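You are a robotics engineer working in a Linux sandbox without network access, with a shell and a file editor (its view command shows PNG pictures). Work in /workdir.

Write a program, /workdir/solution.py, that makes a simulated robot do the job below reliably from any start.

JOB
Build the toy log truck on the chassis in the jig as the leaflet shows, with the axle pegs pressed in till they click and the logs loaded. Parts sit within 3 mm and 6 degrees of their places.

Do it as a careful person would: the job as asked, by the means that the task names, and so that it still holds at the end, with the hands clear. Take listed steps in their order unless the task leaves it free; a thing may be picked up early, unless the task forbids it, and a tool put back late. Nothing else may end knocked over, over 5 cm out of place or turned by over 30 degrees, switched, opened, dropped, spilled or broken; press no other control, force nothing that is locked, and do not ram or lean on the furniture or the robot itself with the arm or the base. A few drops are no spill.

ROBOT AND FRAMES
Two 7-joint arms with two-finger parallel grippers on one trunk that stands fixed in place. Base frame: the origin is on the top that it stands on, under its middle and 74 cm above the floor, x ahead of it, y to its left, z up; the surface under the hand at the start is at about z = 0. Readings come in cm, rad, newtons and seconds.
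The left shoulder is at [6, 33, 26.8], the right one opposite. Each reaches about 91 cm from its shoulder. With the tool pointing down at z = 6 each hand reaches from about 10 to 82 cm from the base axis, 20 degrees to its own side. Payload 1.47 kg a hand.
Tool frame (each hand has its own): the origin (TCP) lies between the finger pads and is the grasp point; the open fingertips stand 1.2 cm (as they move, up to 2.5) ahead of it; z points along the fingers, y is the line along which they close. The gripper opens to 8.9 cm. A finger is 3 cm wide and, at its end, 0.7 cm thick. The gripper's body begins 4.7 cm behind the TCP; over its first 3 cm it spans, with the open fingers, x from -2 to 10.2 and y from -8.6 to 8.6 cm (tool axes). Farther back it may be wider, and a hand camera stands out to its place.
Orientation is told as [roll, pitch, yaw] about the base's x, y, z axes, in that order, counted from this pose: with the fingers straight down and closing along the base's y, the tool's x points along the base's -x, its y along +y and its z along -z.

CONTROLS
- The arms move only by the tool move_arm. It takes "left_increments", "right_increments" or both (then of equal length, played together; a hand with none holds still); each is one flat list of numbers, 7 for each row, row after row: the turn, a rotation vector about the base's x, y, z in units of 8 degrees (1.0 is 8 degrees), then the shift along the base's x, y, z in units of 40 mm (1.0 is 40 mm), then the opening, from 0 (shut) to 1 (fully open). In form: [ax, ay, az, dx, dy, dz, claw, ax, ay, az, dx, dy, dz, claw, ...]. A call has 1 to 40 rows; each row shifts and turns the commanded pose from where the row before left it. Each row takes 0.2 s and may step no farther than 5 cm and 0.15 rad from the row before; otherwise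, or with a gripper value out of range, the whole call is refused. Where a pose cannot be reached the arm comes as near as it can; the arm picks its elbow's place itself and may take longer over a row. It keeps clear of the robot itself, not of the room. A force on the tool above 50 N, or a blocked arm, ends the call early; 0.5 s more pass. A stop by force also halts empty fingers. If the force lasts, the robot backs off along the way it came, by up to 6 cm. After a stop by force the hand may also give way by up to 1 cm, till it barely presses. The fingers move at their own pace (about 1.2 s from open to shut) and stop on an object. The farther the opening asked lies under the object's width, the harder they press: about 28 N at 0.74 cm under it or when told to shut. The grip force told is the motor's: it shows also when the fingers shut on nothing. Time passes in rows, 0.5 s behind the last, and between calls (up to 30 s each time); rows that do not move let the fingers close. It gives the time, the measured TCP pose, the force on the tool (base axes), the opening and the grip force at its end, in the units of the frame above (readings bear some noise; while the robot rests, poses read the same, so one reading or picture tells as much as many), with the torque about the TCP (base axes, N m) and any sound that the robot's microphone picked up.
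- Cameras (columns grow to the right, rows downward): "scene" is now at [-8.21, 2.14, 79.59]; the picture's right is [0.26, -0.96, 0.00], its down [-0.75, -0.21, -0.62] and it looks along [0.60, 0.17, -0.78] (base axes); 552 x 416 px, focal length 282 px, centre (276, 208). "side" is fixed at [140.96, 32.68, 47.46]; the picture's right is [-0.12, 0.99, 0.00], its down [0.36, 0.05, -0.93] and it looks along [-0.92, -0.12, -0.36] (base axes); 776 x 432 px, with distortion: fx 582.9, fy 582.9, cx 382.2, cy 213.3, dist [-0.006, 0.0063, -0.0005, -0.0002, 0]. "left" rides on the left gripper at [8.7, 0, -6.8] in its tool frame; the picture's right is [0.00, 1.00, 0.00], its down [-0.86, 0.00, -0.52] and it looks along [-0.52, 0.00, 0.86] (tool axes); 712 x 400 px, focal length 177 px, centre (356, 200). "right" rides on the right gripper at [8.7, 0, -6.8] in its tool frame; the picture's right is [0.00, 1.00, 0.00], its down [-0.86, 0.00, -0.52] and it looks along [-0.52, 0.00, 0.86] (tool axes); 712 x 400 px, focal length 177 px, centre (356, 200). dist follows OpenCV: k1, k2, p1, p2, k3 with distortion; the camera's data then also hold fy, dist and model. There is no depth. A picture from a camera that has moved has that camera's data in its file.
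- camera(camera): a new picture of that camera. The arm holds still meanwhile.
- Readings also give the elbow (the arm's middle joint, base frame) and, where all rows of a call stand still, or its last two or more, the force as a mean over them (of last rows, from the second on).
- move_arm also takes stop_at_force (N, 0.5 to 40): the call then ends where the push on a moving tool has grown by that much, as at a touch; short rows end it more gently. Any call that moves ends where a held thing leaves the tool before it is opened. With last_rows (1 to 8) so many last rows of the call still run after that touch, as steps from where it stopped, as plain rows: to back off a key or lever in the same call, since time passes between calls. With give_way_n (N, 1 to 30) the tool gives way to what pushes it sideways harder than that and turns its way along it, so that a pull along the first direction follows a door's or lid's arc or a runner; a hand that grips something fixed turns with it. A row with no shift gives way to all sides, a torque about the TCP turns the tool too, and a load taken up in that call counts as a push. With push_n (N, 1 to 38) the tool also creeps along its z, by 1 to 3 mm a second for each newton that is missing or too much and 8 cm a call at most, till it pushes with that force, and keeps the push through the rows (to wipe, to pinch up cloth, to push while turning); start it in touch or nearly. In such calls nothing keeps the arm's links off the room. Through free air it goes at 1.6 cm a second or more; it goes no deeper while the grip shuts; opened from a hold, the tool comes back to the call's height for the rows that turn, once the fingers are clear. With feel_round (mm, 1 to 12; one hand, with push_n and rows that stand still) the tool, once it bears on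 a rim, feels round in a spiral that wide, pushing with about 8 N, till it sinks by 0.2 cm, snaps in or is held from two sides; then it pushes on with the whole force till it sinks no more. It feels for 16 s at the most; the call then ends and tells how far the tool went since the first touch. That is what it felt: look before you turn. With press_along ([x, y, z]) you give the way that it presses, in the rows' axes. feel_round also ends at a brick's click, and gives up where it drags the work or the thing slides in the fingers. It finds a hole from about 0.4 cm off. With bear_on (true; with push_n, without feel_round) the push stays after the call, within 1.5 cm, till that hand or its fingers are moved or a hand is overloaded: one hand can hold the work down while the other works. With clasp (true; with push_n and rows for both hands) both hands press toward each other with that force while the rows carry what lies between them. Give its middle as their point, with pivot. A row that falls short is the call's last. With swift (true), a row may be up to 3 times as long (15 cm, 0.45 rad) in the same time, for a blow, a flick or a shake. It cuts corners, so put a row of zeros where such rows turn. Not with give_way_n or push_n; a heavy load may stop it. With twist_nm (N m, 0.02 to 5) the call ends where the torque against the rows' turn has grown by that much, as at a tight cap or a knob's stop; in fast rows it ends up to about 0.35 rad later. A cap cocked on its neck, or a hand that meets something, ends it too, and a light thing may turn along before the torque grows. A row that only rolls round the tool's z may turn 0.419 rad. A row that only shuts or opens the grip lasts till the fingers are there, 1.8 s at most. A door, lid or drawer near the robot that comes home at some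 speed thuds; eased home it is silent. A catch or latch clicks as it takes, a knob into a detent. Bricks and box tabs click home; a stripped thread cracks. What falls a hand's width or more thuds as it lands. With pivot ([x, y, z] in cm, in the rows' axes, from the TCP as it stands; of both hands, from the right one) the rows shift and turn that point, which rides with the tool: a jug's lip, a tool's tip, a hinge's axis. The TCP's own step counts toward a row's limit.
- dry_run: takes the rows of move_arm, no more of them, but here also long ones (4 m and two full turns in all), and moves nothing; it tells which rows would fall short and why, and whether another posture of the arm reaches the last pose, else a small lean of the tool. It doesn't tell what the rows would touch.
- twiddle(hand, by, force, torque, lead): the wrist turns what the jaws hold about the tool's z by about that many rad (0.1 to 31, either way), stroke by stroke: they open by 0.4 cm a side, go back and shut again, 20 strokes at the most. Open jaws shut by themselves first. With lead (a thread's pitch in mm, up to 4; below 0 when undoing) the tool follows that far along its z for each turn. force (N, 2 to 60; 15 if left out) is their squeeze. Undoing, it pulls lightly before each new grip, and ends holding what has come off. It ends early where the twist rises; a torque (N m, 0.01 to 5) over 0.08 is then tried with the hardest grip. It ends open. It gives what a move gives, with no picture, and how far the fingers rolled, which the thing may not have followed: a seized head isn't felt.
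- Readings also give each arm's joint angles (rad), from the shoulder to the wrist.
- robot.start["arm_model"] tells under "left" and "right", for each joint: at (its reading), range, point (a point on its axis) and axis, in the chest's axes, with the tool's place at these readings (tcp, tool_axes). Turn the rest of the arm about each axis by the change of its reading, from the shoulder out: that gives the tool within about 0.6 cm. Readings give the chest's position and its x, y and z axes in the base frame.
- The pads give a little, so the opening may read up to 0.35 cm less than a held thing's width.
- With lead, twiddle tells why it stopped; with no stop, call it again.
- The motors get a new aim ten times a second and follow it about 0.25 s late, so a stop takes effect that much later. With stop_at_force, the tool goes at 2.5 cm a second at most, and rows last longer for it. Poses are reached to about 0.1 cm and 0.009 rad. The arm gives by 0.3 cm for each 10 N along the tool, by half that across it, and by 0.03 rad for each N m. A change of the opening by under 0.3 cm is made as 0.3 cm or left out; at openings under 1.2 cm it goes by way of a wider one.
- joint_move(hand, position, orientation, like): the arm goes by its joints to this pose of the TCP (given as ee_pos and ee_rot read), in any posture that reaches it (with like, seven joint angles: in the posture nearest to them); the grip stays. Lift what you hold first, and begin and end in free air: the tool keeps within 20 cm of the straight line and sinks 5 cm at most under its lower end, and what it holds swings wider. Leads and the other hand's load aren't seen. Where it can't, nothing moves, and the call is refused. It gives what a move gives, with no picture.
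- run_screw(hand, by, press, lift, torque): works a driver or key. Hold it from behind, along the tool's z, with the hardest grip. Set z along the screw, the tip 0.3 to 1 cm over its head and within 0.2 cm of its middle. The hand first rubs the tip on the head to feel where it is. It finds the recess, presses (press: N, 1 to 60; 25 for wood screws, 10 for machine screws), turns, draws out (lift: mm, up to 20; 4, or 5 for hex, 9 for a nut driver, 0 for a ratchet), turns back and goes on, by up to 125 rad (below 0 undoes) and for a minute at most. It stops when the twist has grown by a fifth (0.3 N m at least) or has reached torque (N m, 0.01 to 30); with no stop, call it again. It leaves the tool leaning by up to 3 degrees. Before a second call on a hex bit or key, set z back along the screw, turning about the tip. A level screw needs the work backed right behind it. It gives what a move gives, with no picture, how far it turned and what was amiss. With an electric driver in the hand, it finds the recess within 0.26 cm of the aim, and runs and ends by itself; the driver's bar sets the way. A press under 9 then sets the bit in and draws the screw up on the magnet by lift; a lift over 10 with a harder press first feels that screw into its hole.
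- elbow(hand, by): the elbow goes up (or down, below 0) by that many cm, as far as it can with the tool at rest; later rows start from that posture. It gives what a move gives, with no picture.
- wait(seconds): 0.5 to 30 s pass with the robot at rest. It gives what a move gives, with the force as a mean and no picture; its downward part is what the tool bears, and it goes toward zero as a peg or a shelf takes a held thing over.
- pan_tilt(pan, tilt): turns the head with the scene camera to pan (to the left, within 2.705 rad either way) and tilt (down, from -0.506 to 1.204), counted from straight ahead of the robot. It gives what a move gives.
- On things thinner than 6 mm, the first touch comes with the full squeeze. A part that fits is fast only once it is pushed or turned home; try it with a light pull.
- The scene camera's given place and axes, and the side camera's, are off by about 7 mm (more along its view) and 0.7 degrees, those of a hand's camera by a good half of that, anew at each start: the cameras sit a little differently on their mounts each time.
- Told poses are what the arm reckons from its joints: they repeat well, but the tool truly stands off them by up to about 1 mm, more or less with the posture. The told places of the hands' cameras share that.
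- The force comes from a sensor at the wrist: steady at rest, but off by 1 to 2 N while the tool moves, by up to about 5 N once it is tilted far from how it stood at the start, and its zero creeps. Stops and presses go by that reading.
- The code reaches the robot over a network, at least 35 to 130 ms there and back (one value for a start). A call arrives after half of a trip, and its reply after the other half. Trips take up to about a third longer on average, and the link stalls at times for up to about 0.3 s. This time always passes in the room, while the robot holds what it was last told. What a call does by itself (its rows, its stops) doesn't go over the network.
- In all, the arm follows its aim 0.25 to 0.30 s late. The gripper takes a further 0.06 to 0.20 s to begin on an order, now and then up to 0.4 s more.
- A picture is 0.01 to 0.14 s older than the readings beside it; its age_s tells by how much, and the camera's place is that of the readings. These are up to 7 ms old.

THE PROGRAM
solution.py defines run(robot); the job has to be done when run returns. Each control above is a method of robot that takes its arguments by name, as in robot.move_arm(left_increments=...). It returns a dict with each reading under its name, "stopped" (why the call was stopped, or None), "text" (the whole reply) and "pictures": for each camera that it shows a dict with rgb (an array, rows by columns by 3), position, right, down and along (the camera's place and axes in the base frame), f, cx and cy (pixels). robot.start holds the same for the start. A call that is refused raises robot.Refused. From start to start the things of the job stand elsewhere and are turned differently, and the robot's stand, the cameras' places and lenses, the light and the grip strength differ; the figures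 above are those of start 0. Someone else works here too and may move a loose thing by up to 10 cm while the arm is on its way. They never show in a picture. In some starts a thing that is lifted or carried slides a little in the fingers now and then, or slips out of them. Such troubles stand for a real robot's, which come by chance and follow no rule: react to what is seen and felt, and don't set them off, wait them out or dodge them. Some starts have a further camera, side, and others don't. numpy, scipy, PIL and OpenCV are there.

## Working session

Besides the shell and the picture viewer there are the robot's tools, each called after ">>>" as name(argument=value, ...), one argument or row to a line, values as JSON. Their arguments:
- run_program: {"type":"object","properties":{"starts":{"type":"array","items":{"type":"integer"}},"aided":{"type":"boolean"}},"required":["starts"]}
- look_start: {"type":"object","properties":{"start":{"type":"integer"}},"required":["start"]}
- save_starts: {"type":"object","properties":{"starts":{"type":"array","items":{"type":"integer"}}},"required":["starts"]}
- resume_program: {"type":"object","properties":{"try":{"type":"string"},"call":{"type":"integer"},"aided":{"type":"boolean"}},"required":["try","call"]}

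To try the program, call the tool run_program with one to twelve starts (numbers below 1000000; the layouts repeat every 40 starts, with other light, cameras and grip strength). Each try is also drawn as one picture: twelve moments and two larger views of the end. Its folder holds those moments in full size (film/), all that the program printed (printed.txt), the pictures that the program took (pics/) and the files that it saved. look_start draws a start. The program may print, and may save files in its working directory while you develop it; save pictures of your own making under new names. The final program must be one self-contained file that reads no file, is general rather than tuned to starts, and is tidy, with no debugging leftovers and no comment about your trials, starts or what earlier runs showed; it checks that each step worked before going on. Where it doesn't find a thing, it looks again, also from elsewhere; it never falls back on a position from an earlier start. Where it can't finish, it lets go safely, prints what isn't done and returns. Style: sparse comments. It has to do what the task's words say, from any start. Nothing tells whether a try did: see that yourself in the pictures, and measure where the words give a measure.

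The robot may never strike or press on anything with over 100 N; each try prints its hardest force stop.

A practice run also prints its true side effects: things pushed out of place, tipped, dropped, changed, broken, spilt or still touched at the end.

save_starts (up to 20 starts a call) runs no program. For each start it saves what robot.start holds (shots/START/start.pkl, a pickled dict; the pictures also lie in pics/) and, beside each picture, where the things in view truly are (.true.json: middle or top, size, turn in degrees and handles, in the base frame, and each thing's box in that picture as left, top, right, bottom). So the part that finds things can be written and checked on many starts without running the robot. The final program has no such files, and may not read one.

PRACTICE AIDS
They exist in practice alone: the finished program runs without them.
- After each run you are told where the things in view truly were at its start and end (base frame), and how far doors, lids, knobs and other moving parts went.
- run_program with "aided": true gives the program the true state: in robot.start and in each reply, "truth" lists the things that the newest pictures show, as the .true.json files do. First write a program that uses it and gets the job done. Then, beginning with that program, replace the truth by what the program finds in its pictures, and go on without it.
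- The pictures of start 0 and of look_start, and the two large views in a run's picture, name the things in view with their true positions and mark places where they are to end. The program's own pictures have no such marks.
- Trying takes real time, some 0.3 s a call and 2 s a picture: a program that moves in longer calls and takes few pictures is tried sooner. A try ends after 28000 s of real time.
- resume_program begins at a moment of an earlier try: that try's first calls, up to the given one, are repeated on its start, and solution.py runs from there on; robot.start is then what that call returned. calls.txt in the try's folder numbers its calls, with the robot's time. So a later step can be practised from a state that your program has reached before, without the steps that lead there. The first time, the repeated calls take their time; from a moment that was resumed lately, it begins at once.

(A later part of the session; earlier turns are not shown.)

```bash
cd /workdir && sed -n 900,1400p solution.py
```

```text
            spare = min(spare, self.others.spare(wide, path))
        own = placed(SHAPES[self.kind], self.poses[k] if self.lying is None else self.lying)
        if spare >= 0 and not self.in_hand and Room(own).spare(wide, path[:3], 0.0) < 0:
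            spare = -1
        self.checked[g, k] = True
        self.cost[g, k] += np.inf if spare < 0 else 5 * (0.3 - spare)


def cheapest(stations, costs, patience=2500, limit=np.inf):
    """The least cost of a grip that is clear at all stations, that grip, and the pose chosen at each."""
    total = costs + sum(s.cost.min(1) for s in stations)
    for _ in range(patience):
        g = total.argmin()
        if total[g] >= limit:
            break
        chosen = [s.cost[g].argmin() for s in stations]
        open_ = [(s, k) for s, k in zip(stations, chosen) if not s.checked[g, k]]
        if not open_:
            return total[g], g, chosen
        open_[-1][0].check(g, open_[-1][1])
        total[g] = costs[g] + sum(s.cost[g].min() for s in stations)
    return None


# ---------------------------------------------------------------- the bench as the robot knows it

# The leaflet stands behind the board.
BEHIND = box('table', (-45, -22), (-24, 24), (0, 24))
# Places (TCP, heading, lean) from which the hand camera takes in the board.
OVERVIEW = [((2, 4, 27), -90, 25), ((3, 0, 17), -15, 25), ((2, -4, 15), -80, -12),
            ((4, 2, 16), -165, 0), ((0, -12, 18), -90, 35)]
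ELSEWHERE = [(12, -28), (-10, -32), (16, 0), (10, 30), (-12, 34), (0, -50), (0, 50)]
TALLEST = 7.0


def layer(height):
    return box('table', (-99, 99), (-99, 99), (0, height))


def faint(kind, T):
    """Whether it is a log on the truck, where it stands out little from the wood round it."""
    return kind == 'log' and T[2, 3] > DECK


class Part:
    def __init__(self, kind, T):
        self.kind, self.pose = kind, T
        self.step, self.lost_at, self.locked, self.searches = None, None, False, 0

    @property
    def middle(self):
        return apply(self.pose, skin(self.kind)[2])

    @property
    def astray(self):
        """Whether it lies neither in a holder nor on the truck."""
        return self.pose is not None and self.step is None and not in_holder(self.kind, self.pose)

    def lose(self):
        if self.pose is not None:
            self.lost_at, self.pose, self.step = self.middle, None, None


class Cell:
    """The arm, its camera, and where the jig and the parts are."""

    def __init__(self, robot):
        self.robot = robot
        self.arm = Arm(robot, 'left')
        self.parts = [Part(kind, T) for kind, places in HOLDERS.items() for T in places] + [Part('cab', None)]
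        self.jig, self.surveyed, self.jolted, self.white = np.eye(4), False, False, 255.0
        self.load, self.held, self.pinch, self.width, self.askew = None, None, None, 0.0, 0.0

    def part_solids(self, without=None):
        return [s for p in self.parts if p.pose is not None and p is not without and p is not self.load
                for s in placed(SHAPES[p.kind], p.pose)]

    def taken(self, kind, T):
        return any(p.kind == kind and p.pose is not None and near(kind, p.pose, T, 1, 20) for p in self.parts)

    def obstacles(self, without=None):
        return JIG + BEHIND + self.part_solids(without)

    def scenery(self, view, without=None):
        """All that a view should show besides the jig and one part."""
        solids = self.part_solids(without) + placed(gripper(view.width), view.tool)
        if self.load and self.load is not without:
            solids += placed(SHAPES[self.load.kind], view.tool @ self.held)
        return solids

    def snap(self):
        view = View(self.robot.camera(camera=self.arm.hand)['pictures'][self.arm.hand])
        view.told, view.width = self.arm.told, self.arm.width
        return self.locate_view(view, self.jig)

    def locate_view(self, view, jig):
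        view.tool = inv(jig) @ view.told
        view.eye, view.white = view.tool @ self.arm.camera, self.white
        return view

    def fit_jig(self, view, prior, reaches):
        return fit(LANDMARKS, np.eye(4), [(view, FITTINGS + self.scenery(view))], prior, reaches, spacing=3.5)

    def look(self):
        """Takes a picture and trims the arm's frame by what it shows of the jig."""
        view = self.snap()
        error, view.support = self.fit_jig(view, belief(0.04, 0.07), (2, 1.5))
        self.arm.frame = self.jig @ error
        return self.locate_view(view, self.arm.frame)

    def see(self, part, T, views, prior, reaches=(4, 2, 1.5)):
        scenes = [(view, JIG + self.scenery(view, part)) for view in views]
        return fit(SHAPES[part.kind], T, scenes, prior, reaches, 1.5, faint(part.kind, T))

    def calibrate(self, views):
        """Finds the jig's pose and the camera's seat on the hand from several views."""
        arm, seat = self.arm, self.arm.camera
        self.surveyed = self.jolted = False
        for reaches in ((8, 4, 2), (2, 1.5)):
            sights = []
            for view in views:
                error, view.support = self.fit_jig(self.locate_view(view, self.jig), belief(1, 2), reaches)
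                if view.support > 0.3:
                    sights.append((view.told, inv(view.eye) @ error))
            if len(sights) < 3:
                raise Setback('the jig does not look as it should')

            def misfit(x):
                jig, camera = nudged(self.jig, x[:6]), nudged(seat, x[6:])
                errors = [offset(told @ camera @ seen, jig) / np.repeat([0.03, 0.002], 3) for told, seen in sights]
                return np.concatenate(errors + [x[6:] / np.repeat([0.6, 0.012], 3)])
            best = least_squares(misfit, np.zeros(12), loss='soft_l1', f_scale=2.0, x_scale='jac')
            if np.median(np.abs(best.fun)) > 3:
                raise Setback('the views of the jig disagree')
            self.jig, arm.camera = nudged(self.jig, best.x[:6]), nudged(seat, best.x[6:])
        arm.frame, self.surveyed = self.jig, True
        return [self.locate_view(view, self.jig) for view in views]

    def survey(self, rough):
        """Finds the jig from close by, given its rough pose."""
        arm = self.arm
        self.jig = arm.frame = rough
        place, heading, lean = OVERVIEW[0]
        arm.swing(pose(place + 6 * Z, hand_axes(heading, lean)))
        self.travel(pose(place, hand_axes(heading, lean)))
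        view = self.snap()
        self.white = view.white = white_level(view)
        error, support = self.fit_jig(view, belief(2, 3), (14, 8, 4, 2))
        if support < 0.3:
            raise Setback('the jig does not look as it should')
        self.jig = arm.frame = self.jig @ error
        return self.overview()

    def overview(self):
        """Views of the whole board. They fix the jig's pose, at first and again if it may have slid."""
        views = []
        for place, heading, lean in OVERVIEW:
            self.travel(pose(place, hand_axes(heading, lean)))
            views.append(self.look())
        steady = self.surveyed and not self.jolted and np.median([view.support for view in views]) > 0.7
        return views if steady else self.calibrate(views)

    def look_at(self, place):
        """Views of a place from three sides, as far as the arm can get there."""
        arm, views, room = self.arm, [], Room(self.obstacles())
        arm.opening = FULL_WIDTH
        heading = heading_of(arm.from_shoulder(place))
        turns = [hand_axes(heading, lean) for lean in (0, 20, 35, 50)]
        eyes = [place * (1, 1, 0) + about(Z, heading + side) @ (radius, 0, height)
                for side in range(0, 360, 30) for radius in (6, 11, 17) for height in (20, 26, 34)]
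        tools = np.array([pose(eye - turn @ arm.camera[:3, 3], turn) for eye in eyes for turn in turns])
        cameras = tools @ arm.camera
        sights = place - cameras[:, :3, 3]
        right, down, ahead = (sights[:, None] @ cameras[:, :3, :3])[:, 0].T
        costs = awkwardness(arm, tools) / 3 + (norm(sights, axis=1) / 22) ** 2 + (right / ahead) ** 2
        costs[(down > 0.15 * ahead) | (down < -0.8 * ahead)] = np.inf
        costs[(arm.strain(tools)[0] > 0.96) | arm.cramped(tools)] = np.inf
        while len(views) < 3 and np.isfinite(costs.min()):
            best = costs.argmin()
            costs[best] = np.inf
            if room.spare(hand_points(FULL_WIDTH) + hand_points(2.0), [shifted(tools[best], -3 * Z)], 0) >= 0:
                self.travel(tools[best])
                views.append(self.look())
                costs += 4 * np.exp(-(angle(sights, sights[best]) / 25) ** 2)
        return views

    def evidence(self, part, views):
        return [Evidence(view, JIG + self.scenery(view, part), part.kind) for view in views]

    def recognise(self, part, place, views, evidence, hints=()):
        """The best supported pose of a part near a place."""
        kind, room = part.kind, Room(JIG + self.part_solids(part))
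        seats = HOLDERS.get(kind, []) + [goal for own, goal in STEPS if own == kind]
        guesses = [T for T in seats if norm(T[:2, 3] - place[:2]) < 4 and not self.taken(kind, T)]
        guesses += [*hints, *likely_poses(evidence, kind, place, room)[:40 if kind == 'cab' else 8]]
        best, most = None, 0.0
        for T in guesses:
            T, support = self.see(part, T, views, belief(1, 15), (10, 8, 5, 3, 1.5) if kind == 'cab' else (5, 3, 1.5))
            support *= np.clip(cover(evidence, kind, T[None])[0] / 0.12, 0, 1)
            seated = any(near(kind, T, seat, 3.6 if kind == 'peg' else 1.2, 25) for seat in seats)
            resting = -0.4 < room.gaps(apply(T, part_points(kind))).min() < 0.7
            support *= not self.taken(kind, T) and (seated or resting)
            if support > most:
                best, most = T, support
            if most > 0.8:
                break
        return best, most

    def search(self, part, views, xs, ys):
        """Takes a closer look at whatever resembles the part in some views."""
        kind, evidence = part.kind, self.evidence(part, views)
        places = likely_places(evidence, kind, xs, ys, 3) if views else []
        leads = [(*self.recognise(part, place, views, evidence), place) for place in places]
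        for T, support, place in sorted(leads, key=lambda lead: -lead[1]):
            place, hints = (apply(T, skin(kind)[2]), [T]) if support > 0.45 else (place, [])
            close = self.look_at(place)
            if len(close) > 1:
                T, support = self.recognise(part, place, close, self.evidence(part, close), hints)
                if support > 0.62 or support > 0.5 and (kind == 'cab' or faint(kind, T)):
                    part.pose = T
                    return True
        return False

    def find(self, part, views):
        if part.lost_at is not None:
            x, y, _ = part.lost_at
            if self.search(part, self.look_at(part.lost_at), (max(x - 9, -22), x + 9), (y - 9, y + 9)):
                return True
        if self.search(part, views, (-22, 26), (-42, 42)):
            return True
        for x, y in ELSEWHERE:
            if self.search(part, self.look_at(np.array([x, y, 2.0])), (x - 20, min(x + 20, 26)), (y - 20, y + 20)):
                return True
        part.searches += 1
        return False

    def is_there(self, part, views):
        """Whether the part is where it is thought to be, by these views or else by closer ones."""
        return part.locked or self.bear_out(part, views) or self.bear_out(part, self.look_at(part.middle) or views)

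    def bear_out(self, part, views):
        """Whether the views agree with the part's pose, as far as they can show it."""
        solids = placed(SHAPES[part.kind], part.pose)
        if sum(len(Edges(view, solids, JIG + self.scenery(view, part), 1).weight) for view in views) < 15:
            return True
        seen, support = self.see(part, part.pose, views, belief(0.15, 1 if part.kind == 'log' else 3), (3, 2, 1.5))
        enough = 0.34 if faint(part.kind, part.pose) and len(views) > 1 else 0.45
        return support > enough and near(part.kind, seen, part.pose, PLAY[part.kind], 6)

    def holding(self):
        return self.arm.squeeze > 5 and -0.45 < self.arm.width - self.width < 0.45 + self.askew

    def check_grip(self):
        if self.load and not self.holding():
            part, self.load = self.load, None
            part.pose = self.arm.pose @ self.held
            part.lose()
            raise Setback(f'the {part.kind} slipped out of the fingers')

    def go(self, path, pace=4.0, touch=None):
        """Follows the poses; only with `touch` may the move end early, which it then tells."""
        through = self.arm.move(path, pace, touch)
        self.check_grip()
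        if not through and not touch:
            raise Setback('the hand was stopped on its way')
        return through

    def travel(self, target, rise=None):
        """Goes up, across and down to a pose, high enough to stay clear of everything."""
        arm = self.arm
        start = arm.target if rise is None else shifted(arm.target, rise)
        room = Room(self.obstacles() + layer(TALLEST))
        widths = {arm.width} if self.load else {arm.width, arm.opening}
        groups = [(points, need + 1.0) for width in widths for points, need in hand_points(round(width, 1))]
        if self.load:
            groups.insert(0, (apply(self.held, part_points(self.load.kind)), 0.8))
        for height in max(start[2, 3], target[2, 3]) + np.arange(0, 25, 1.5):
            ends = arm.raised(start, height), arm.raised(target, height)
            path = [ends[0]] + [arm.within_reach(T) for T in arm.between(*ends)]
            fine = [T for p, q in zip(path, path[1:]) for T in (p, nudged(p, offset(q, p) / 2))] + path[-1:]
            if room.spare(groups, fine[1:-1], 0.0) >= 0:
                break
        if self.load and all(part.pose is not None for part in self.parts):
            path = self.lowered(fine, groups, start[2, 3], target[2, 3])
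        self.go([start] + path, 2.6 if self.load else 4.0)
        if arm.crooked(1.4 if self.load else 0.7):
            self.straighten()
        left = (arm.target - target)[:3, 3]
        if norm(left) > 0.01:
            self.go([shifted(target, left * min(0.5 / norm(left), 1)), target])

    def lowered(self, path, groups, first, last):
        """A path between two heights, let down where there is room, so that a part that slips does not fall far."""
        solids = self.obstacles() + layer(BOARD + 2)
        for part in self.parts:
            if part.astray and part is not self.load:
                # A loose part may have been moved since it was seen.
                solids += turned('table', [(0, 15), (TALLEST, 15)], pose(part.middle * (1, 1, 0)))
        room, places = Room(solids), np.array(path)[:, :3, 3]
        drops = np.zeros(len(path))
        for i, T in enumerate(path):
            floor = first if i == 0 else last if T is path[-1] else min(first, last)
            for drop in np.arange(0.75, T[2, 3] - floor + 0.01, 0.75):
                if room.spare(groups, [shifted(T, -drop * Z)], 0.0) < 0:
                    break
                drops[i] = drop
        drops = (drops + np.maximum(norm(places[:, None] - places, axis=-1) - 2.5, 0)).min(1)
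        return [shifted(T, -drop * Z) for T, drop in zip(path, drops)]

    def straighten(self):
        """Brings the elbow back up, since it wanders as the hand goes to and fro."""
        arm = self.arm
        above = shifted(arm.target, Z * np.interp(arm.target[2, 3], (0, 12, 22, 27), (17, 5, 5, 0)))
        if arm.strain(above)[0] < 0.95:
            self.go([above])
            with contextlib.suppress(self.robot.Refused):
                arm.swing(above)
            self.check_grip()


# ---------------------------------------------------------------- the leaflet's stand

# The stand is a V of printed sheet and foot plate. Its frame: y along the fold, z out of it, the sheet toward -x.
STAND = (placed(box('paper', (0, 0.3), (-21.1, 21.1), (-30.5, 0)), pose(turn=about(Y, 30)))
         + placed(box('paper', (-0.3, 0), (-21.1, 21.1), (-19.5, 0)), pose(turn=about(Y, -30))))
STAND_MIDDLE = np.array([-2.8, 0, -11.3])
# Toppled, it rests like a tent on its two open edges. One finger then fits into the fold's end and one on top.
TENT = pose(20.2 * Z, about(Y, 19))
FOLD_GRIP, FOLD_WIDTH = pose((0, -19.6, -1.4), np.column_stack([X, -Z, Y])), 2.7
LEVEL_WRIST = (1.0, 2.1, -0.7)
# How dark the leaflet's nine drawings are, in rows from the fold.
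DRAWINGS = (0.3, 1.2, 1.3), (0.5, 0.3, 0.45), (1.4, 0.75, 0.55)


def likely_tents(view, count):
    """Poses of the toppled stand that put the drawings where a view shows ink, the best first."""
    u, s = (a.ravel() for a in np.meshgrid(np.arange(-20, 20.1, 2.5), np.arange(1.5, 29.6, 2.5)))
    ink = sum(dark * np.exp(-((u - 14 * j + 13.5) / 4.75) ** 2 - ((s - 8.63 * i - 4.87) / 2.55) ** 2)
              for (i, j), dark in np.ndenumerate(DRAWINGS))
    light, warmth, _ = np.moveaxis(tone(view.rgb), -1, 0)
    image = gaussian_filter(warmth - light, view.f[0] / view.eye[2, 3])
    sheet = apply(TENT, np.outer(u, Y) - np.outer(s, about(Y, 30) @ Z))
    places, found = np.array(list(itertools.product(range(-40, 26, 2), range(-50, 51, 2), [0]))), []
    for yaw in range(0, 360, 8):
        seen = view.sample(view.project(places[:, None] + sheet @ about(Z, yaw).T)[0], image)
        match = (seen @ unit(ink - ink.mean())) / (seen.std(1) + 0.03)
        found.append((match.max(), pose(places[match.argmax()], about(Z, yaw)) @ TENT))
    return [T for _, T in sorted(found, key=lambda lead: -lead[0])[:count]]


def upright(T):
    """The pose on the bench under T, with its x toward the same side."""
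    return pose(T[:3, 3] * (1, 1, 0), about(Z, heading_of(T[:3, 0])))


class Stand:
    """Where the stand lies toppled over the board, the right hand holds it aside. Poses are in the base frame."""

    def __init__(self, robot):
        self.robot, self.arm = robot, Arm(robot, 'right')
        self.jig, self.pose, self.home, self.aloft = None, None, None, False

    def view_of(self, picture):
        view = View(picture)
        view.eye = inv(self.jig) @ view.eye
        return view

    def measure(self, view, guesses):
        """Takes the best of the fits from some guesses in the jig's frame, and tells whether it is a good one."""
        scenes = [(view, JIG + placed(gripper(self.arm.width), inv(self.jig) @ self.arm.pose))]
        T, support = max((fit(STAND, T, scenes, belief(3, 6), (14, 8, 4, 2), 4) for T in guesses),
                         key=lambda found: found[1])
        self.pose = self.jig @ T
        return support > 0.66

    def covers_board(self, picture, jig):
        self.jig = jig
        view = self.view_of(picture)
        toppled = self.measure(view, likely_tents(view, 5))
        x, y, _ = apply(inv(jig) @ self.pose, surface(STAND, 3)).T
        return toppled and ((np.abs(x) < 17) & (np.abs(y) < 35)).any()

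    def look(self):
        """Goes over the stand and tells whether it finds it lying there."""
        arm = self.arm
        arm.move([upright(self.pose) @ pose((-5, -10, 42), hand_axes(180))])
        view = self.view_of(self.robot.camera(camera=arm.hand)['pictures'][arm.hand])
        return self.measure(view, [inv(self.jig) @ self.pose]) or self.measure(view, likely_tents(view, 5))

    def holding(self):
        return self.arm.squeeze > 5 and abs(self.arm.width - FOLD_WIDTH) < 0.6

    def lane(self, tool):
        """The way into the fold's end: a pose with the fingers still down, one with them level, and the rest."""
        high, *rest = (shifted(tool @ pose((0, 0.8, -back)), up * Z) for back, up in ((8, 12), (8, 0), (0, 0)))
        return pose([*high[:2, 3], 42], DOWN), high, rest

    def way_up(self):
        """Poses that tip the stand about the sheet's edge, since it would sag in the fingers otherwise,
        and poses that then lift it and turn it about the shoulder to the right side."""
        edge, tilt = self.pose @ pose(about(Y, 30) @ Z * -30.5), np.degrees(np.arcsin(-self.pose[2, 0]))
        tipping = [edge @ pose(turn=about(Y, turn)) @ inv(edge) @ self.pose @ FOLD_GRIP
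                   for turn in np.linspace(0, 5 - tilt, 4)]
        tipping.append(shifted(tipping[-1], (0.4, 0, 3)))
        path = [shifted(tipping[-1], (out, 0, up)) for out, up in ((0, 0), (0.6, 7), (9, 13))]
        pivot, turns = pose(self.arm.shoulder), np.linspace(0, -10 - heading_of(path[0][:3, 2]), 21)
        return tipping, path + [pivot @ pose(turn=about(Z, turn)) @ inv(pivot) @ path[-1] for turn in turns[1:]]

    def lift(self):
        arm = self.arm
        if not self.look():
            raise Setback('the leaflet stand is not where it was')
        self.home = self.pose if self.home is None else self.home
        tipping, path = self.way_up()
        above, high, lane = self.lane(tipping[0])
        arm.move([above])
        arm.swing(high, LEVEL_WRIST)
        if arm.move(lane + tipping[:1], touch=6):
            arm.grip(0)
        self.aloft = all(self.holding() and arm.move(*leg) for leg in ((tipping, 0.6), (path, 1.5))) and self.holding()
        if not self.aloft:
            self.set_down()
            raise Setback('the leaflet stand could not be lifted off the board')

    def set_down(self):
        """Brings the stand back along its way up, lets go, and tells whether it lies where it should."""
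        arm, (tipping, path) = self.arm, self.way_up()
        nearest = np.argmin([norm((T - arm.pose)[:3, 3]) for T in path])
        if self.holding() and arm.move(path[nearest::-1], 1.5):
            arm.move(tipping[::-1], 0.5, touch=12)
        arm.grip(FULL_WIDTH)
        self.aloft = False
        above, high, lane = self.lane(arm.target)
        arm.move(lane[::-1] + [high], 2.0)
        arm.swing(above)
        return self.look()

    def resting_place(self, solids):
        """The pose nearest to where the stand lay in which it is clear of some solids and of the robot's feet."""
        for foot in (self.arm.shoulder[:2], (0, 0), self.arm.shoulder[:2] * (1, -1)):
            solids = solids + turned('hand', [(0, 6.4), (5, 6.4)], pose((*foot, 0)))
        tent, points = TENT @ pose(STAND_MIDDLE), surface(solids, 1.0)
        corners = apply(inv(upright(tent)) @ TENT, surface(STAND, 50))
        footprint = Room(box('paper', *np.transpose([corners.min(0), corners.max(0)])))
        points, shifts = points[points[:, 2] > BOARD + 0.8], np.arange(-10, 10.1, 0.5)
        for x, y, turn in sorted(itertools.product(shifts, shifts, range(-24, 25, 4)),
                                 key=lambda move: np.hypot(*move[:2]) + abs(move[2]) / 20):
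            T = upright(self.home @ pose(STAND_MIDDLE)) @ pose((x, y, 0), about(Z, turn))
            if footprint.gaps(apply(inv(T), points), 2.0, False).min() > 0.9:
                return T @ inv(upright(tent)) @ TENT
        return self.home

    def put_back(self, solids):
        self.pose = self.resting_place(solids)
        # The head's bracket juts out ahead, low over the bench.
        self.arm.read(self.robot.pan_tilt(pan=-1.2, tilt=0.9))
        found = self.set_down()
        self.arm.park()
        off = norm((apply(self.pose, STAND_MIDDLE) - apply(self.home, STAND_MIDDLE))[:2])
        if not found or off > 5:
            print(f'The leaflet stand lies {off:.1f} cm from its place.' if found else 'The leaflet stand is not back.')


# ---------------------------------------------------------------- handling parts

# How far before its release a part can first touch something, the push (N) that seats it, and how far short it may end.
LEAD = {'wheel': 0.5, 'peg': 2.1, 'cab': 1.4, 'stake': 1.15, 'log': 2.4}
PUSH = {'wheel': 3, 'peg': 7, 'cab': 7, 'stake': 7, 'log': 2}
SHORT = {'wheel': 0.27, 'peg': 0.9, 'cab': 0.27, 'stake': 0.27, 'log': 0.9}
# A peg is let go once it is through the wheel, which then guides it as it is pressed home from behind.
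PEG_STANDS_OUT = 1.3
SPOTS_AT_HAND = [(0, -11.5), (0, 11.5), (-15, -10), (-15, 10), (-8, -11.5), (-8, 11.5), (8, 11.2), (-15, 20),
                 (11.3, 10.5), (-16, -18)]
SPOTS_ASIDE = [(-15.5, 0), (-14.5, -29.5), (9, -29.5), (-16, -11.5), (-16, 11.5)]
Plan = collections.namedtuple('Plan', 'cost approach grip width pinch room end options')


def standing_out(T, goal):
    """How far a peg that is in line with its hole stands out of it."""
    x, y, out = apply(inv(goal), T[:3, 3])
    return out if np.hypot(x, y) < 0.9 and angle(T[:3, 2], goal[:3, 2]) < 25 and -0.5 < out < 3.6 else np.inf


def release_poses(kind, goal):
    if kind == 'log':
        return [(shifted(goal, h * Z), 3 * h) for h in (0.1, 0.4, 0.7, 1.0, 1.3, 1.6)]
    return [(shifted(goal, PEG_STANDS_OUT * goal[:3, 2]) if kind == 'peg' else goal, 0)]


def aims(kind, goal):
    """Shifts of the aim to try one after another."""
    if kind in ('wheel', 'log'):
        return [np.copysign(0.03, goal[1, 3]) * n * Y for n in (0.7, 2.7, -1.3, 0.7, 4.7, -3.3, 1.7, -0.3, -5)]
    # A peg that comes a little high only lifts the wheel, while one that comes low jams in it.
    axis, first, centre = (Y, Z, 0.12 * Z) if kind == 'peg' else (Z, -Y, 0)
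    rings = (0, [0]), (0.13, (0, 180, 60, 240, 120, 300)), (0.26, range(0, 1080, 108))
    return [centre + radius * about(axis, turn) @ first for radius, turns in rings for turn in turns]


def resting_poses(kind, spot):
    """Poses in which a part can be left on a spot of the board, with their costs."""
```

```bash
cd /workdir && sed -n 1400,1890p solution.py
```

```text
    """Poses in which a part can be left on a spot of the board, with their costs."""
    if kind == 'cab':
        faces = (np.eye(3), 0), (about(Y, -90), 8), (about(X, 90), 8), (about(X, -90), 8)
        turns = [(about(Z, yaw) @ face, cost + (yaw % 180 != 0)) for face, cost in faces for yaw in range(0, 360, 45)]
    else:
        yaws = {'stake': range(0, 360, 30), 'peg': range(0, 360, 45)}.get(kind, range(0, 180, 45))
        turns = [(about(Z, yaw) @ about(Y, 90), 0) for yaw in yaws] + [(np.eye(3), 0)] * (kind == 'wheel')
    options = []
    for turn, cost in turns:
        points = part_points(kind) @ turn.T
        low, high = points.min(0), points.max(0)
        options.append((pose([*spot - (low + high)[:2] / 2, BOARD - low[2]], turn), cost))
    return options


def lies(kind, T):
    """Whether a round part is down on the board, so that it can't fall over."""
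    return kind != 'cab' and T[2, 3] < BOARD + 1.2


class Hand(Cell):
    """Takes parts and puts them in."""

    def __init__(self, robot):
        super().__init__(robot)
        self.gripped, self.doubt, self.dice = None, 0.0, np.random.default_rng(0)

    def station(self, part, options, room, lying=None):
        held, widths, _, _ = grips(part.kind)
        return Station(self.arm, part.kind, options, held, widths, self.obstacles(part), room, lying)

    def plan(self, part, options, room=ROOM_TO_TAKE):
        """The best way to move a part to one of some poses. With room to turn, the shutting fingers turn it first."""
        held, widths, pinches, costs = grips(part.kind)
        pivot = pose(apply(part.pose, PINCHES[part.kind][0][0]))
        turns, extra = (-30, -15, 15, 30) if room == ROOM_TO_TURN else (0,), 4 * (room == LEAST_ROOM)
        starts = [(pivot @ pose(turn=about(Z, turn)) @ inv(pivot) @ part.pose, abs(turn) / 10 + extra)
                  for turn in turns]
        taking, leaving = self.station(part, starts, room, part.pose), self.station(part, options, ROOM_TO_LEAVE)
        found = cheapest([taking, leaving], costs + self.doubt * self.dice.random(len(costs)))
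        if found:
            cost, g, (first, last) = found
            approach = inv(part.pose) @ taking.poses[first] @ held[g]
            return Plan(cost, approach, held[g], widths[g], pinches[g], room, leaving.poses[last], options)

    def replan(self, options):
        """The best of some poses for the held part, as it now sits in the fingers."""
        station = Station(self.arm, self.load.kind, options, inv(self.held)[None], np.array([self.arm.width]),
                          self.obstacles(), ROOM_TO_LEAVE, in_hand=True)
        found = cheapest([station], np.zeros(1))
        if not found:
            raise Setback(f'the {self.load.kind} sits badly in the fingers')
        return station.poses[found[2][0]]

    def plan_to_leave(self, part, stops):
        """As `plan`, for a move that need not be exact."""
        lifted = [(shifted(T, 0.6 * Z), cost + 2.4) for T, cost in stops if lies(part.kind, T)]
        rooms = ROOM_TO_TAKE, ROOM_TO_TURN if part.kind == 'cab' else LEAST_ROOM
        plans = [self.plan(part, stops + lifted, room) for room in rooms if stops]
        return min(filter(None, plans), key=lambda plan: plan.cost, default=None)

    def rests(self, part, spots):
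        """The resting poses on some spots in which a part is clear of everything."""
        room = Room([s for s in self.obstacles(part) if PAINTS[s[3]] != 'board'])
        gaps = [(T, cost, room.gaps(apply(T, part_points(part.kind)), 2.5, False).min())
                for spot in spots for T, cost in resting_poses(part.kind, spot)]
        return [(T, cost + 2.5 - gap) for T, cost, gap in gaps if gap > 0.7]

    def detour(self, part, options):
        """The best move to a stop, on the board or in a holder, from which the part gets on more easily."""
        kind, costs = part.kind, grips(part.kind)[3]
        holders = [(T, 0) for T in HOLDERS.get(kind, []) if kind in ('wheel', 'stake') and not self.taken(kind, T)]
        places = holders + self.rests(part, SPOTS_AT_HAND)
        stands = [(T, 5) for T, _ in places if kind != 'cab' and not lies(kind, T)]
        direct, onward = (self.station(part, ends, ROOM_TO_LEAVE) for ends in (options, options + stands))
        stops, least = [], np.inf
        for T, cost in places:
            stations = [self.station(part, [(T, 0)], ROOM_TO_TAKE), onward if lies(kind, T) else direct]
            found = cheapest(stations, costs, 400, least + 4 if lies(kind, T) else np.inf)
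            if found:
                stops.append((T, cost + 2 * found[0] + 3))
                least = min(least, found[0]) if lies(kind, T) else least
        return self.plan_to_leave(part, stops)

    def take(self, part, plan):
        arm, kind, start = self.arm, part.kind, part.pose
        arm.opening = min(plan.width + plan.room, FULL_WIDTH)
        tool = start @ plan.approach
        self.travel(shifted(tool, 4.5 * way_out(tool)))
        view = self.look()
        seen, support = self.see(part, start, [view], belief(0.15, 3))
        if support < 0.42 or not near(kind, seen, start, 0.4, 7):
            part.lose()
            raise Setback(f'the {kind} is not where it was')
        if part.astray or kind == 'log':
            prior = belief(0.06, 1) if part.astray else belief((0.01, 0.01, 0.2), 0.2, start)
            start = self.see(part, start, [view], prior)[0]
        tool = start @ plan.approach
        if not self.go([shifted(tool, 2 * way_out(tool)), tool], touch=10) and norm((arm.pose - tool)[:3, 3]) > 0.25:
            raise Setback(f'the fingers met something at the {kind}')
        arm.settle(tool, 0.1, 1)
        if norm((arm.pose - tool)[:3, 3]) > 0.5:
            raise Setback(f'the hand does not get to the {kind}')
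        arm.grip(plan.width - 0.9)
        self.width, self.askew = plan.width, 2.8 * (plan.room == ROOM_TO_TURN)
        if not self.holding():
            part.lose()
            raise Setback(f'the fingers did not get hold of the {kind}')
        # The pads centre the part between them and leave it as it lay in their plane.
        self.held = nudged(np.eye(4), offset(inv(arm.pose) @ tool, np.eye(4)) * (1, 0, 1, 0, 1, 0)) @ inv(plan.grip)
        self.load, self.pinch, part.step = part, plan.pinch, None
        if self.askew:
            view, turn = self.look(), offset(arm.pose @ self.held, start)
            prior = belief((0.6, 0.6, 0.15), (3, 3, 6))
            fits = [self.see(part, nudged(start, share * turn), [view], prior, (8, 5, 3, 1.5))
                    for share in (0, 0.33, 0.67, 1)]
            self.held = inv(view.tool) @ max(fits, key=lambda found: found[1])[0]
        self.gripped = self.held

    def way_off(self, part):
        """The shift that frees a part from where it was taken."""
        for kind, goal in STEPS:
            if kind == part.kind == 'peg' and np.isfinite(standing_out(part.pose, goal)):
                return (4.2 - standing_out(part.pose, goal)) * goal[:3, 2]
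        return (LEAD[part.kind] + 1.0) * Z

    def check_load(self):
        """Looks how the part sits in the fingers, and tells whether it has slid there."""
        view, part = self.look(), self.load
        T, up = view.tool @ self.gripped, way_out(view.tool)
        pinch = pose(apply(T, self.pinch), np.column_stack([np.cross(view.tool[:3, 1], up), view.tool[:3, 1], up]))
        shape, scenes = placed(SHAPES[part.kind], inv(pinch) @ T), [(view, JIG + self.scenery(view, part))]
        firm, loose = belief((0.04, 0.05, 0.1), (0.5, 2, 0.5), pinch), belief((0.08, 0.03, 0.5), (0.5, 12, 0.5), pinch)
        best, support = fit(shape, pinch, scenes, firm, (4, 2, 1.5), 1.5, True)
        most = max(support + 0.25, 0.55)
        for drop, pitch in itertools.product((0, 0.5, 1), (0, -10, 10, -22, 22)) if most < 1 else []:
            guess = pinch @ pose(-drop * Z, about(Y, pitch))
            seen, support = fit(shape, pinch, scenes, loose, (6, 3, 1.5), 1.5, True, guess)
            support -= 0.03 * drop + 0.002 * abs(pitch)
            if support > most:
                best, most = seen, support
        best = best @ inv(pinch) @ T
        self.held = inv(view.tool) @ best
        slid = not near(part.kind, best, T, 0.25, 3.5)
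        if slid:
            self.gripped = self.held
        return slid

    def creep(self, tool, back, unloaded, limit):
        """Pushes on in short steps till the pose, a click or the force limit, and tells what is left.

        On a level way the hand keeps in line; going down it follows what guides it sideways.
        """
        arm, eased = self.arm, 0
        for _ in range(30):
            error, force = offset(tool, arm.pose)[:3], arm.force - unloaded
            left, push = -error @ back, force @ back
            guided = back[2] > 0.5 and norm(force[:2]) > 2.5 and eased < 6
            if left < 0.05 or push > limit and not guided or arm.clicked:
                break
            aside = 0.03 * (force - push * back) * guided if back[2] > 0.5 else 0.7 * (error + left * back)
            step = 0 if push > limit else 0.15 if push > limit - 5 else 0.25
            eased += push > limit
            self.go([shifted(arm.target, np.clip(aside, -0.15, 0.15) - step * back)])
        return left

    def put(self, part, end, options):
        """Carries the held part over and seats it, trying round the aim where it does not go in."""
        arm, kind, lead = self.arm, part.kind, LEAD[part.kind]
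        back = end[:3, 2] if kind == 'peg' else Z
        apart = {'wheel': 0.8, 'log': -0.1}.get(kind, 0) * np.sign(round(end[1, 3], 1)) * Y
        self.travel(shifted(end, (lead + 1.3) * back + apart) @ inv(self.held), self.way_off(part))
        clear, tries = lead + 0.25, aims(kind, end)
        for _ in range(len(tries)):
            if self.check_load():
                end, tries = self.replan(options), aims(kind, end)
                self.travel(shifted(end, (lead + 1.3) * back + apart) @ inv(self.held))
                self.check_load()
            tool = shifted(end, tries.pop(0) + apart * (kind == 'log')) @ inv(self.held)
            before = shifted(tool, clear * back)
            self.go([before])
            arm.settle(before, 0.2 if kind == 'log' else np.where(np.abs(back) > 0.5, 0.2, 0.06))
            unloaded, beyond = arm.force, 0.15 * (kind not in ('peg', 'log'))
            self.go([shifted(arm.target, -(clear + beyond) * back)], 0.25, touch=min(PUSH[kind] + 2, 5))
            left = self.creep(shifted(tool, -2 * beyond * back), back, unloaded, PUSH[kind]) - 2 * beyond
            if left < SHORT[kind]:
                return self.let_go(arm.pose @ self.held)
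            self.go([shifted(tool, (lead + 1.3) * back)], 0.5)
        raise Setback(f'the {kind} does not go in')

    def let_go(self, T):
        arm = self.arm
        self.go([shifted(arm.target, np.clip((arm.pose - arm.target)[:3, 3], -0.5, 0.5) * (norm(arm.force) > 2.5))])
        arm.grip(max(self.width, arm.width) + ROOM_TO_LEAVE)
        self.load.pose, self.load = T, None
        self.go([shifted(arm.target, s * way_out(arm.target)) for s in (1, 5)])

    def press(self, part, goal):
        """Pushes a started peg home with the side of the shut fingers."""
        arm, out = self.arm, goal[:3, 2]
        tool = pose(goal[:3, 3] + 2.6 * out + (finger_reach(0) - 1.3) * Z, hand_axes(-90))
        arm.grip(0)
        above = shifted(tool, 2.6 * out + 4 * Z)
        if norm((above - arm.target)[:3, 3]) > 8:
            self.travel(above)
        self.go(arm.between(arm.target, above) + [shifted(tool, 2.6 * out)], touch=10)
        unloaded = arm.force
        self.go([shifted(tool, (PEG_STANDS_OUT + 0.1) * out)], 0.3, touch=5)
        left = self.creep(shifted(tool, (PEG_STANDS_OUT + 0.1) * out), out, unloaded, 8)
        for _ in range(6 if left < 0.3 else 0):
            left = self.creep(shifted(tool, -0.6 * out), out, unloaded, 15)
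            part.locked = arm.clicked
            if part.locked or left < 0.5:
                break
            self.go([shifted(arm.target, -0.15 * out)])
        if part.locked:
            self.go([shifted(arm.target, -0.15 * out)])
        self.go([shifted(arm.pose, 0.6 * out)], 0.5)
        self.go([shifted(arm.target, 0.5 * out + 5 * Z)])
        arm.grip(4.0)
        if part.locked:
            part.pose = goal
        else:
            part.lose()
            self.jolted = True
            raise Setback('the peg did not click')

    def seat(self, part, plan, goal):
        """Puts a part in at a goal, presses it home if it is a peg, and looks whether it sits there."""
        if plan:
            self.take(part, plan)
            self.put(part, plan.end, plan.options)
        if part.kind == 'peg':
            self.press(part, goal)
        part.pose = goal
        if not self.is_there(part, [self.look()]):
            part.lose()
            raise Setback(f'the {part.kind} does not sit in its place')

    def park(self, part, plan):
        if not plan:
            self.shove(part)
            raise Setback(f'the {part.kind} could not be taken where it lay')
        for T in HOLDERS.get(part.kind, []):
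            if near(part.kind, plan.end, T, 0.1, 1):
                return self.seat(part, plan._replace(options=[(T, 0)]), T)
        self.take(part, plan)
        end = self.replan(plan.options) if self.askew else plan.end
        self.set_down(end @ inv(self.held), self.way_off(part))
        views = self.look_at(part.middle) or [self.look()]
        part.pose, support = self.see(part, part.pose, views, belief(0.4, 5), (8, 4, 2, 1.5))
        if support < 0.62:
            part.lose()
            raise Setback(f'the {part.kind} did not stay where it was put')

    def pushes(self, part):
        """Clear level shifts after which a part can be gripped, as (heading, length), the best first."""
        points, others = apply(part.pose, part_points(part.kind)), Room(self.obstacles(part))
        least, found = np.minimum(others.gaps(points), 0) - 0.12, []
        for heading in heading_of(part.pose[:3, 2]) + np.arange(0, 360, 22.5):
            for length in range(1, 10):
                shift = length * about(Z, heading) @ X
                if (others.gaps(points + shift) < least).any() or part.middle[0] + shift[0] > BENCH_EDGE - 5:
                    break
                end = [(shifted(part.pose, shift), 0)]
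                grip = length % 3 == 0 and cheapest([self.station(part, end, ROOM_TO_TAKE)], grips(part.kind)[3], 100)
                if grip:
                    found.append((grip[0] + 0.3 * length + self.doubt * self.dice.random(), heading, length))
        return [push[1:] for push in sorted(found)]

    def stroke(self, part, heading, length):
        """The first and last pose of the shut fingers for a push, if there is room for it."""
        way, hand = about(Z, heading) @ X, hand_points(0)
        others, own = Room(self.obstacles(part)), Room(placed(SHAPES[part.kind], part.pose))
        floor, strokes = apply(part.pose, part_points(part.kind))[:, 2].min(), []
        for turn, lean, roll, side in itertools.product(range(0, 360, 90), (0, 20, -20, 40, -40), (0, 20, -20, 35, -35),
                                                        0.7 * np.arange(-3, 4)):
            tool = pose(turn=hand_axes(heading + turn, lean) @ about(X, roll))
            tips = apply(tool, hand[0][0])
            low = tips[tips[:, 2] < tips[:, 2].min() + 1]
            place = np.r_[(part.middle - low.mean(0) + side * np.cross(Z, way))[:2], floor + 0.25 - low[:, 2].min()]
            if awkwardness(self.arm, shifted(tool, place)) < 20 and own.gaps(tips + place, 1, False).min() < -0.3:
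                while own.gaps(tips + place, 1, False).min() < 0.35:
                    place -= 0.2 * way
                ends = np.array([shifted(tool, place + s * way) for s in (0, length + 0.5)])
                strokes.append((awkwardness(self.arm, ends).sum() + 2 * side ** 2 + 2 * (turn % 180 == 0), ends))
        for cost, ends in sorted(strokes, key=lambda stroke: stroke[0]):
            path = [shifted(ends[0], s * way) for s in np.linspace(0, length + 0.5, length + 2)]
            if cost < 40 and others.spare(hand, path + [shifted(T, h * Z) for T in ends for h in (2, 4)], 0) >= 0:
                return ends

    def shove(self, part):
        """Pushes a hemmed-in part out into the open."""
        arm = self.arm
        for heading, length in self.pushes(part) if part.astray else []:
            ends = self.stroke(part, heading, length)
            if ends is not None:
                arm.opening = 0
                self.travel(shifted(ends[0], 4 * Z))
                arm.grip(0)
                if self.go([ends[0]], touch=6):
                    self.go([ends[1]], touch=6)
                part.pose = shifted(part.pose, (arm.pose - ends[0])[:3, 3] * (1, 1, 0))
                self.go([shifted(arm.pose, -0.4 * about(Z, heading) @ X + h * Z) for h in (0, 5)])
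                part.lose()
                return

    def put_aside(self, other, part, options):
        """Moves a part to where it leaves room for another one's move."""
        lying = other.pose
        plans = [self.plan_to_leave(other, self.rests(other, [spot])) for spot in SPOTS_ASIDE
                 if norm(other.middle[:2] - spot) > 2]
        best, least = None, np.inf
        for plan in sorted(filter(None, plans), key=lambda plan: plan.cost):
            if plan.cost < least:
                other.pose = plan.end
                after = self.plan(part, options)
                other.pose, cost = lying, plan.cost + (after.cost if after else 99)
                if cost < least:
                    best, least = plan, cost
        self.park(other, best)

    def set_down(self, tool, rise=None):
        self.travel(shifted(tool, 1.5 * Z), rise)
        self.go([shifted(tool, -0.3 * Z)], 0.3, touch=4)
        self.let_go(self.arm.pose @ self.held)

    def unload(self):
        """Lays down whatever is in the hand, as it is held, on a free spot of the board."""
        part, tool = self.load, self.arm.target
        points = apply(tool @ self.held, part_points(part.kind))
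        lowest = min(points[:, 2].min(), apply(tool, hand_points(self.width)[0][0])[:, 2].min())
        room = Room(self.part_solids())
        spot = max(SPOTS_AT_HAND[:2], key=lambda spot: room.gaps(np.array([[*spot, 3.0]]), 5.0, False)[0])
        self.set_down(shifted(tool, [*spot - points.mean(0)[:2], BOARD - lowest]))
        part.lose()


# ---------------------------------------------------------------- the job

ATTEMPTS = 6
# Costs of a plan: one that is taken at once, and one above which things are rather moved first.
EASY, AWKWARD = 6, 14


class Job(Hand):
    def __init__(self, robot):
        super().__init__(robot)
        self.stand, self.pans = Stand(robot), itertools.cycle((0.2, 0.6, -0.2))
        self.pictures = [robot.start['pictures'][name] for name in ('scene', 'left', 'right')]

    def missing(self):
        done = {part.step for part in self.parts}
        return [step for step in range(len(STEPS)) if step not in done]

    def in_the_way(self, part, goal, within):
        kind = part.kind
        shapes = [placed(SHAPES[kind], T) for T in (part.pose, goal, shifted(goal, 5 * goal[:3, 2] * (kind == 'peg')))]
        room = Room(sum(shapes, []))
        return [other for other in self.parts if other is not part and other.astray
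                and room.gaps(apply(other.pose, part_points(other.kind)), within, False).min() < within]

    def prepare(self, part, goal, options):
        """A plan to put a part in, after moving its neighbours or itself where that makes it easier."""
        plan = self.plan(part, options)
        for other in self.in_the_way(part, goal, 7.0):
            if not plan or plan.cost > AWKWARD:
                self.put_aside(other, part, options)
                plan = self.plan(part, options)
        for _ in range(3):
            detour = (not plan or plan.cost > AWKWARD) and self.detour(part, options)
            if not detour or plan and 2 * plan.cost < detour.cost:
                break
            self.park(part, detour)
            plan = self.plan(part, options)
        if not plan:
            self.shove(part)
            raise Setback(f'the {part.kind} could not be put in from where it lay')
        return plan

    def choose(self, kind, goal, options):
        """The nearest part of a kind that is easy to put in, else the nearest one."""
        spare = sorted((p for p in self.parts if p.kind == kind and p.step is None and p.pose is not None),
                       key=lambda p: norm((p.pose - goal)[:3, 3]))
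        if not spare:
            raise Setback(f'no {kind} is to be found')
        for part in spare if len(spare) > 1 and norm((spare[0].pose - goal)[:3, 3]) > 3.6 else []:
            plan = self.plan(part, options)
            if plan and plan.cost < (EASY if kind == 'log' else AWKWARD):
                return part
        return min(spare, key=lambda p: kind == 'wheel' and abs(p.pose[2, 2]) > 0.7 and p.pose[2, 3] < DECK)

    def do(self, step):
        kind, goal = STEPS[step]
        options = release_poses(kind, goal)
        part = self.choose(kind, goal, options)
        for other in self.in_the_way(part, goal, 3.0):
            self.put_aside(other, part, options)
        started = kind == 'peg' and standing_out(part.pose, goal) < PEG_STANDS_OUT + 0.35
        self.seat(part, None if started else self.prepare(part, goal, options), goal)
        part.step = step

    def clear_hand(self):
        arm = self.arm
        if self.load and self.holding():
            self.unload()
        if self.load:
            self.load.lose()
        self.load = None
        if arm.squeeze > 5:
            arm.grip(arm.width + ROOM_TO_LEAVE)
        if arm.pose[2, 3] < 15:
            arm.move([shifted(arm.target, 3 * way_out(arm.target))], 1.0)
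            arm.move([arm.raised(arm.target, 16)])
        if arm.cramped(arm.pose):
            arm.park()
        arm.opening = FULL_WIDTH

    def take_stock(self, views):
        """Checks that every part is where it is thought to be, and finds those that are not."""
        for part in self.parts:
            if part.pose is not None and not self.is_there(part, views):
                part.lose()
        for part in self.parts:
            if part.pose is None and part.searches < 3 and self.find(part, views) and part.kind != 'peg':
                for step in self.missing():
                    if STEPS[step][0] == part.kind and near(part.kind, part.pose, STEPS[step][1], PLAY[part.kind], 6):
                        part.pose, part.step = STEPS[step][1], step

    def fresh_pictures(self):
        """Pictures of the bench with the arm out of the way, and the head turned elsewhere each time."""
        self.arm.park()
        self.robot.pan_tilt(pan=next(self.pans), tilt=0.9)
        return [self.robot.camera(camera=name)['pictures'][name] for name in ('scene', 'left')]

    def find_board(self):
        """The jig's rough pose, once the other arm and the leaflet's stand are out of the way."""
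        if not self.stand.aloft:
            self.stand.arm.park()
            pictures, self.pictures = self.pictures or self.fresh_pictures(), None
            jig = rough_jig(pictures)
            if not self.stand.covers_board(pictures[0], jig):
                return jig
            self.arm.park()
            self.stand.lift()
        return rough_jig(self.fresh_pictures())

    def build(self):
        """Works through the steps, and takes stock after each setback and at the end."""
        setbacks, sure = {}, False
        while not sure or self.missing():
            step = (self.missing() + [len(STEPS)])[0]
            try:
                if not sure:
                    self.clear_hand()
                    self.take_stock(self.overview() if self.surveyed else self.survey(self.find_board()))
                    sure = True
                else:
                    self.doubt = 0.7 * setbacks.get(step, 0)
                    self.do(step)
                    sure = bool(self.missing())
            except (Setback, self.robot.Refused) as trouble:
                print(f'Setback: {trouble}')
                sure, setbacks[step] = False, setbacks.get(step, 0) + 1
                if setbacks[step] >= ATTEMPTS:
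                    return

    def finish(self):
        for _ in range(2):
            try:
                self.clear_hand()
                self.arm.move([self.arm.raised(self.arm.target, 25)])
                if self.stand.aloft:
                    self.arm.park()
                    self.stand.put_back(placed(JIG + self.part_solids(), self.jig))
                break
            except (Setback, self.robot.Refused) as trouble:
                print(f'Setback: {trouble}')
        missing = [STEPS[step][0] for step in self.missing()]
        print('Not in place: ' + ', '.join(f'{missing.count(kind)} x {kind}' for kind in SHAPES if kind in missing)
              if missing else 'The truck is built.')


def run(robot):
    job = Job(robot)
    try:
        job.build()
    finally:
        job.finish()
```

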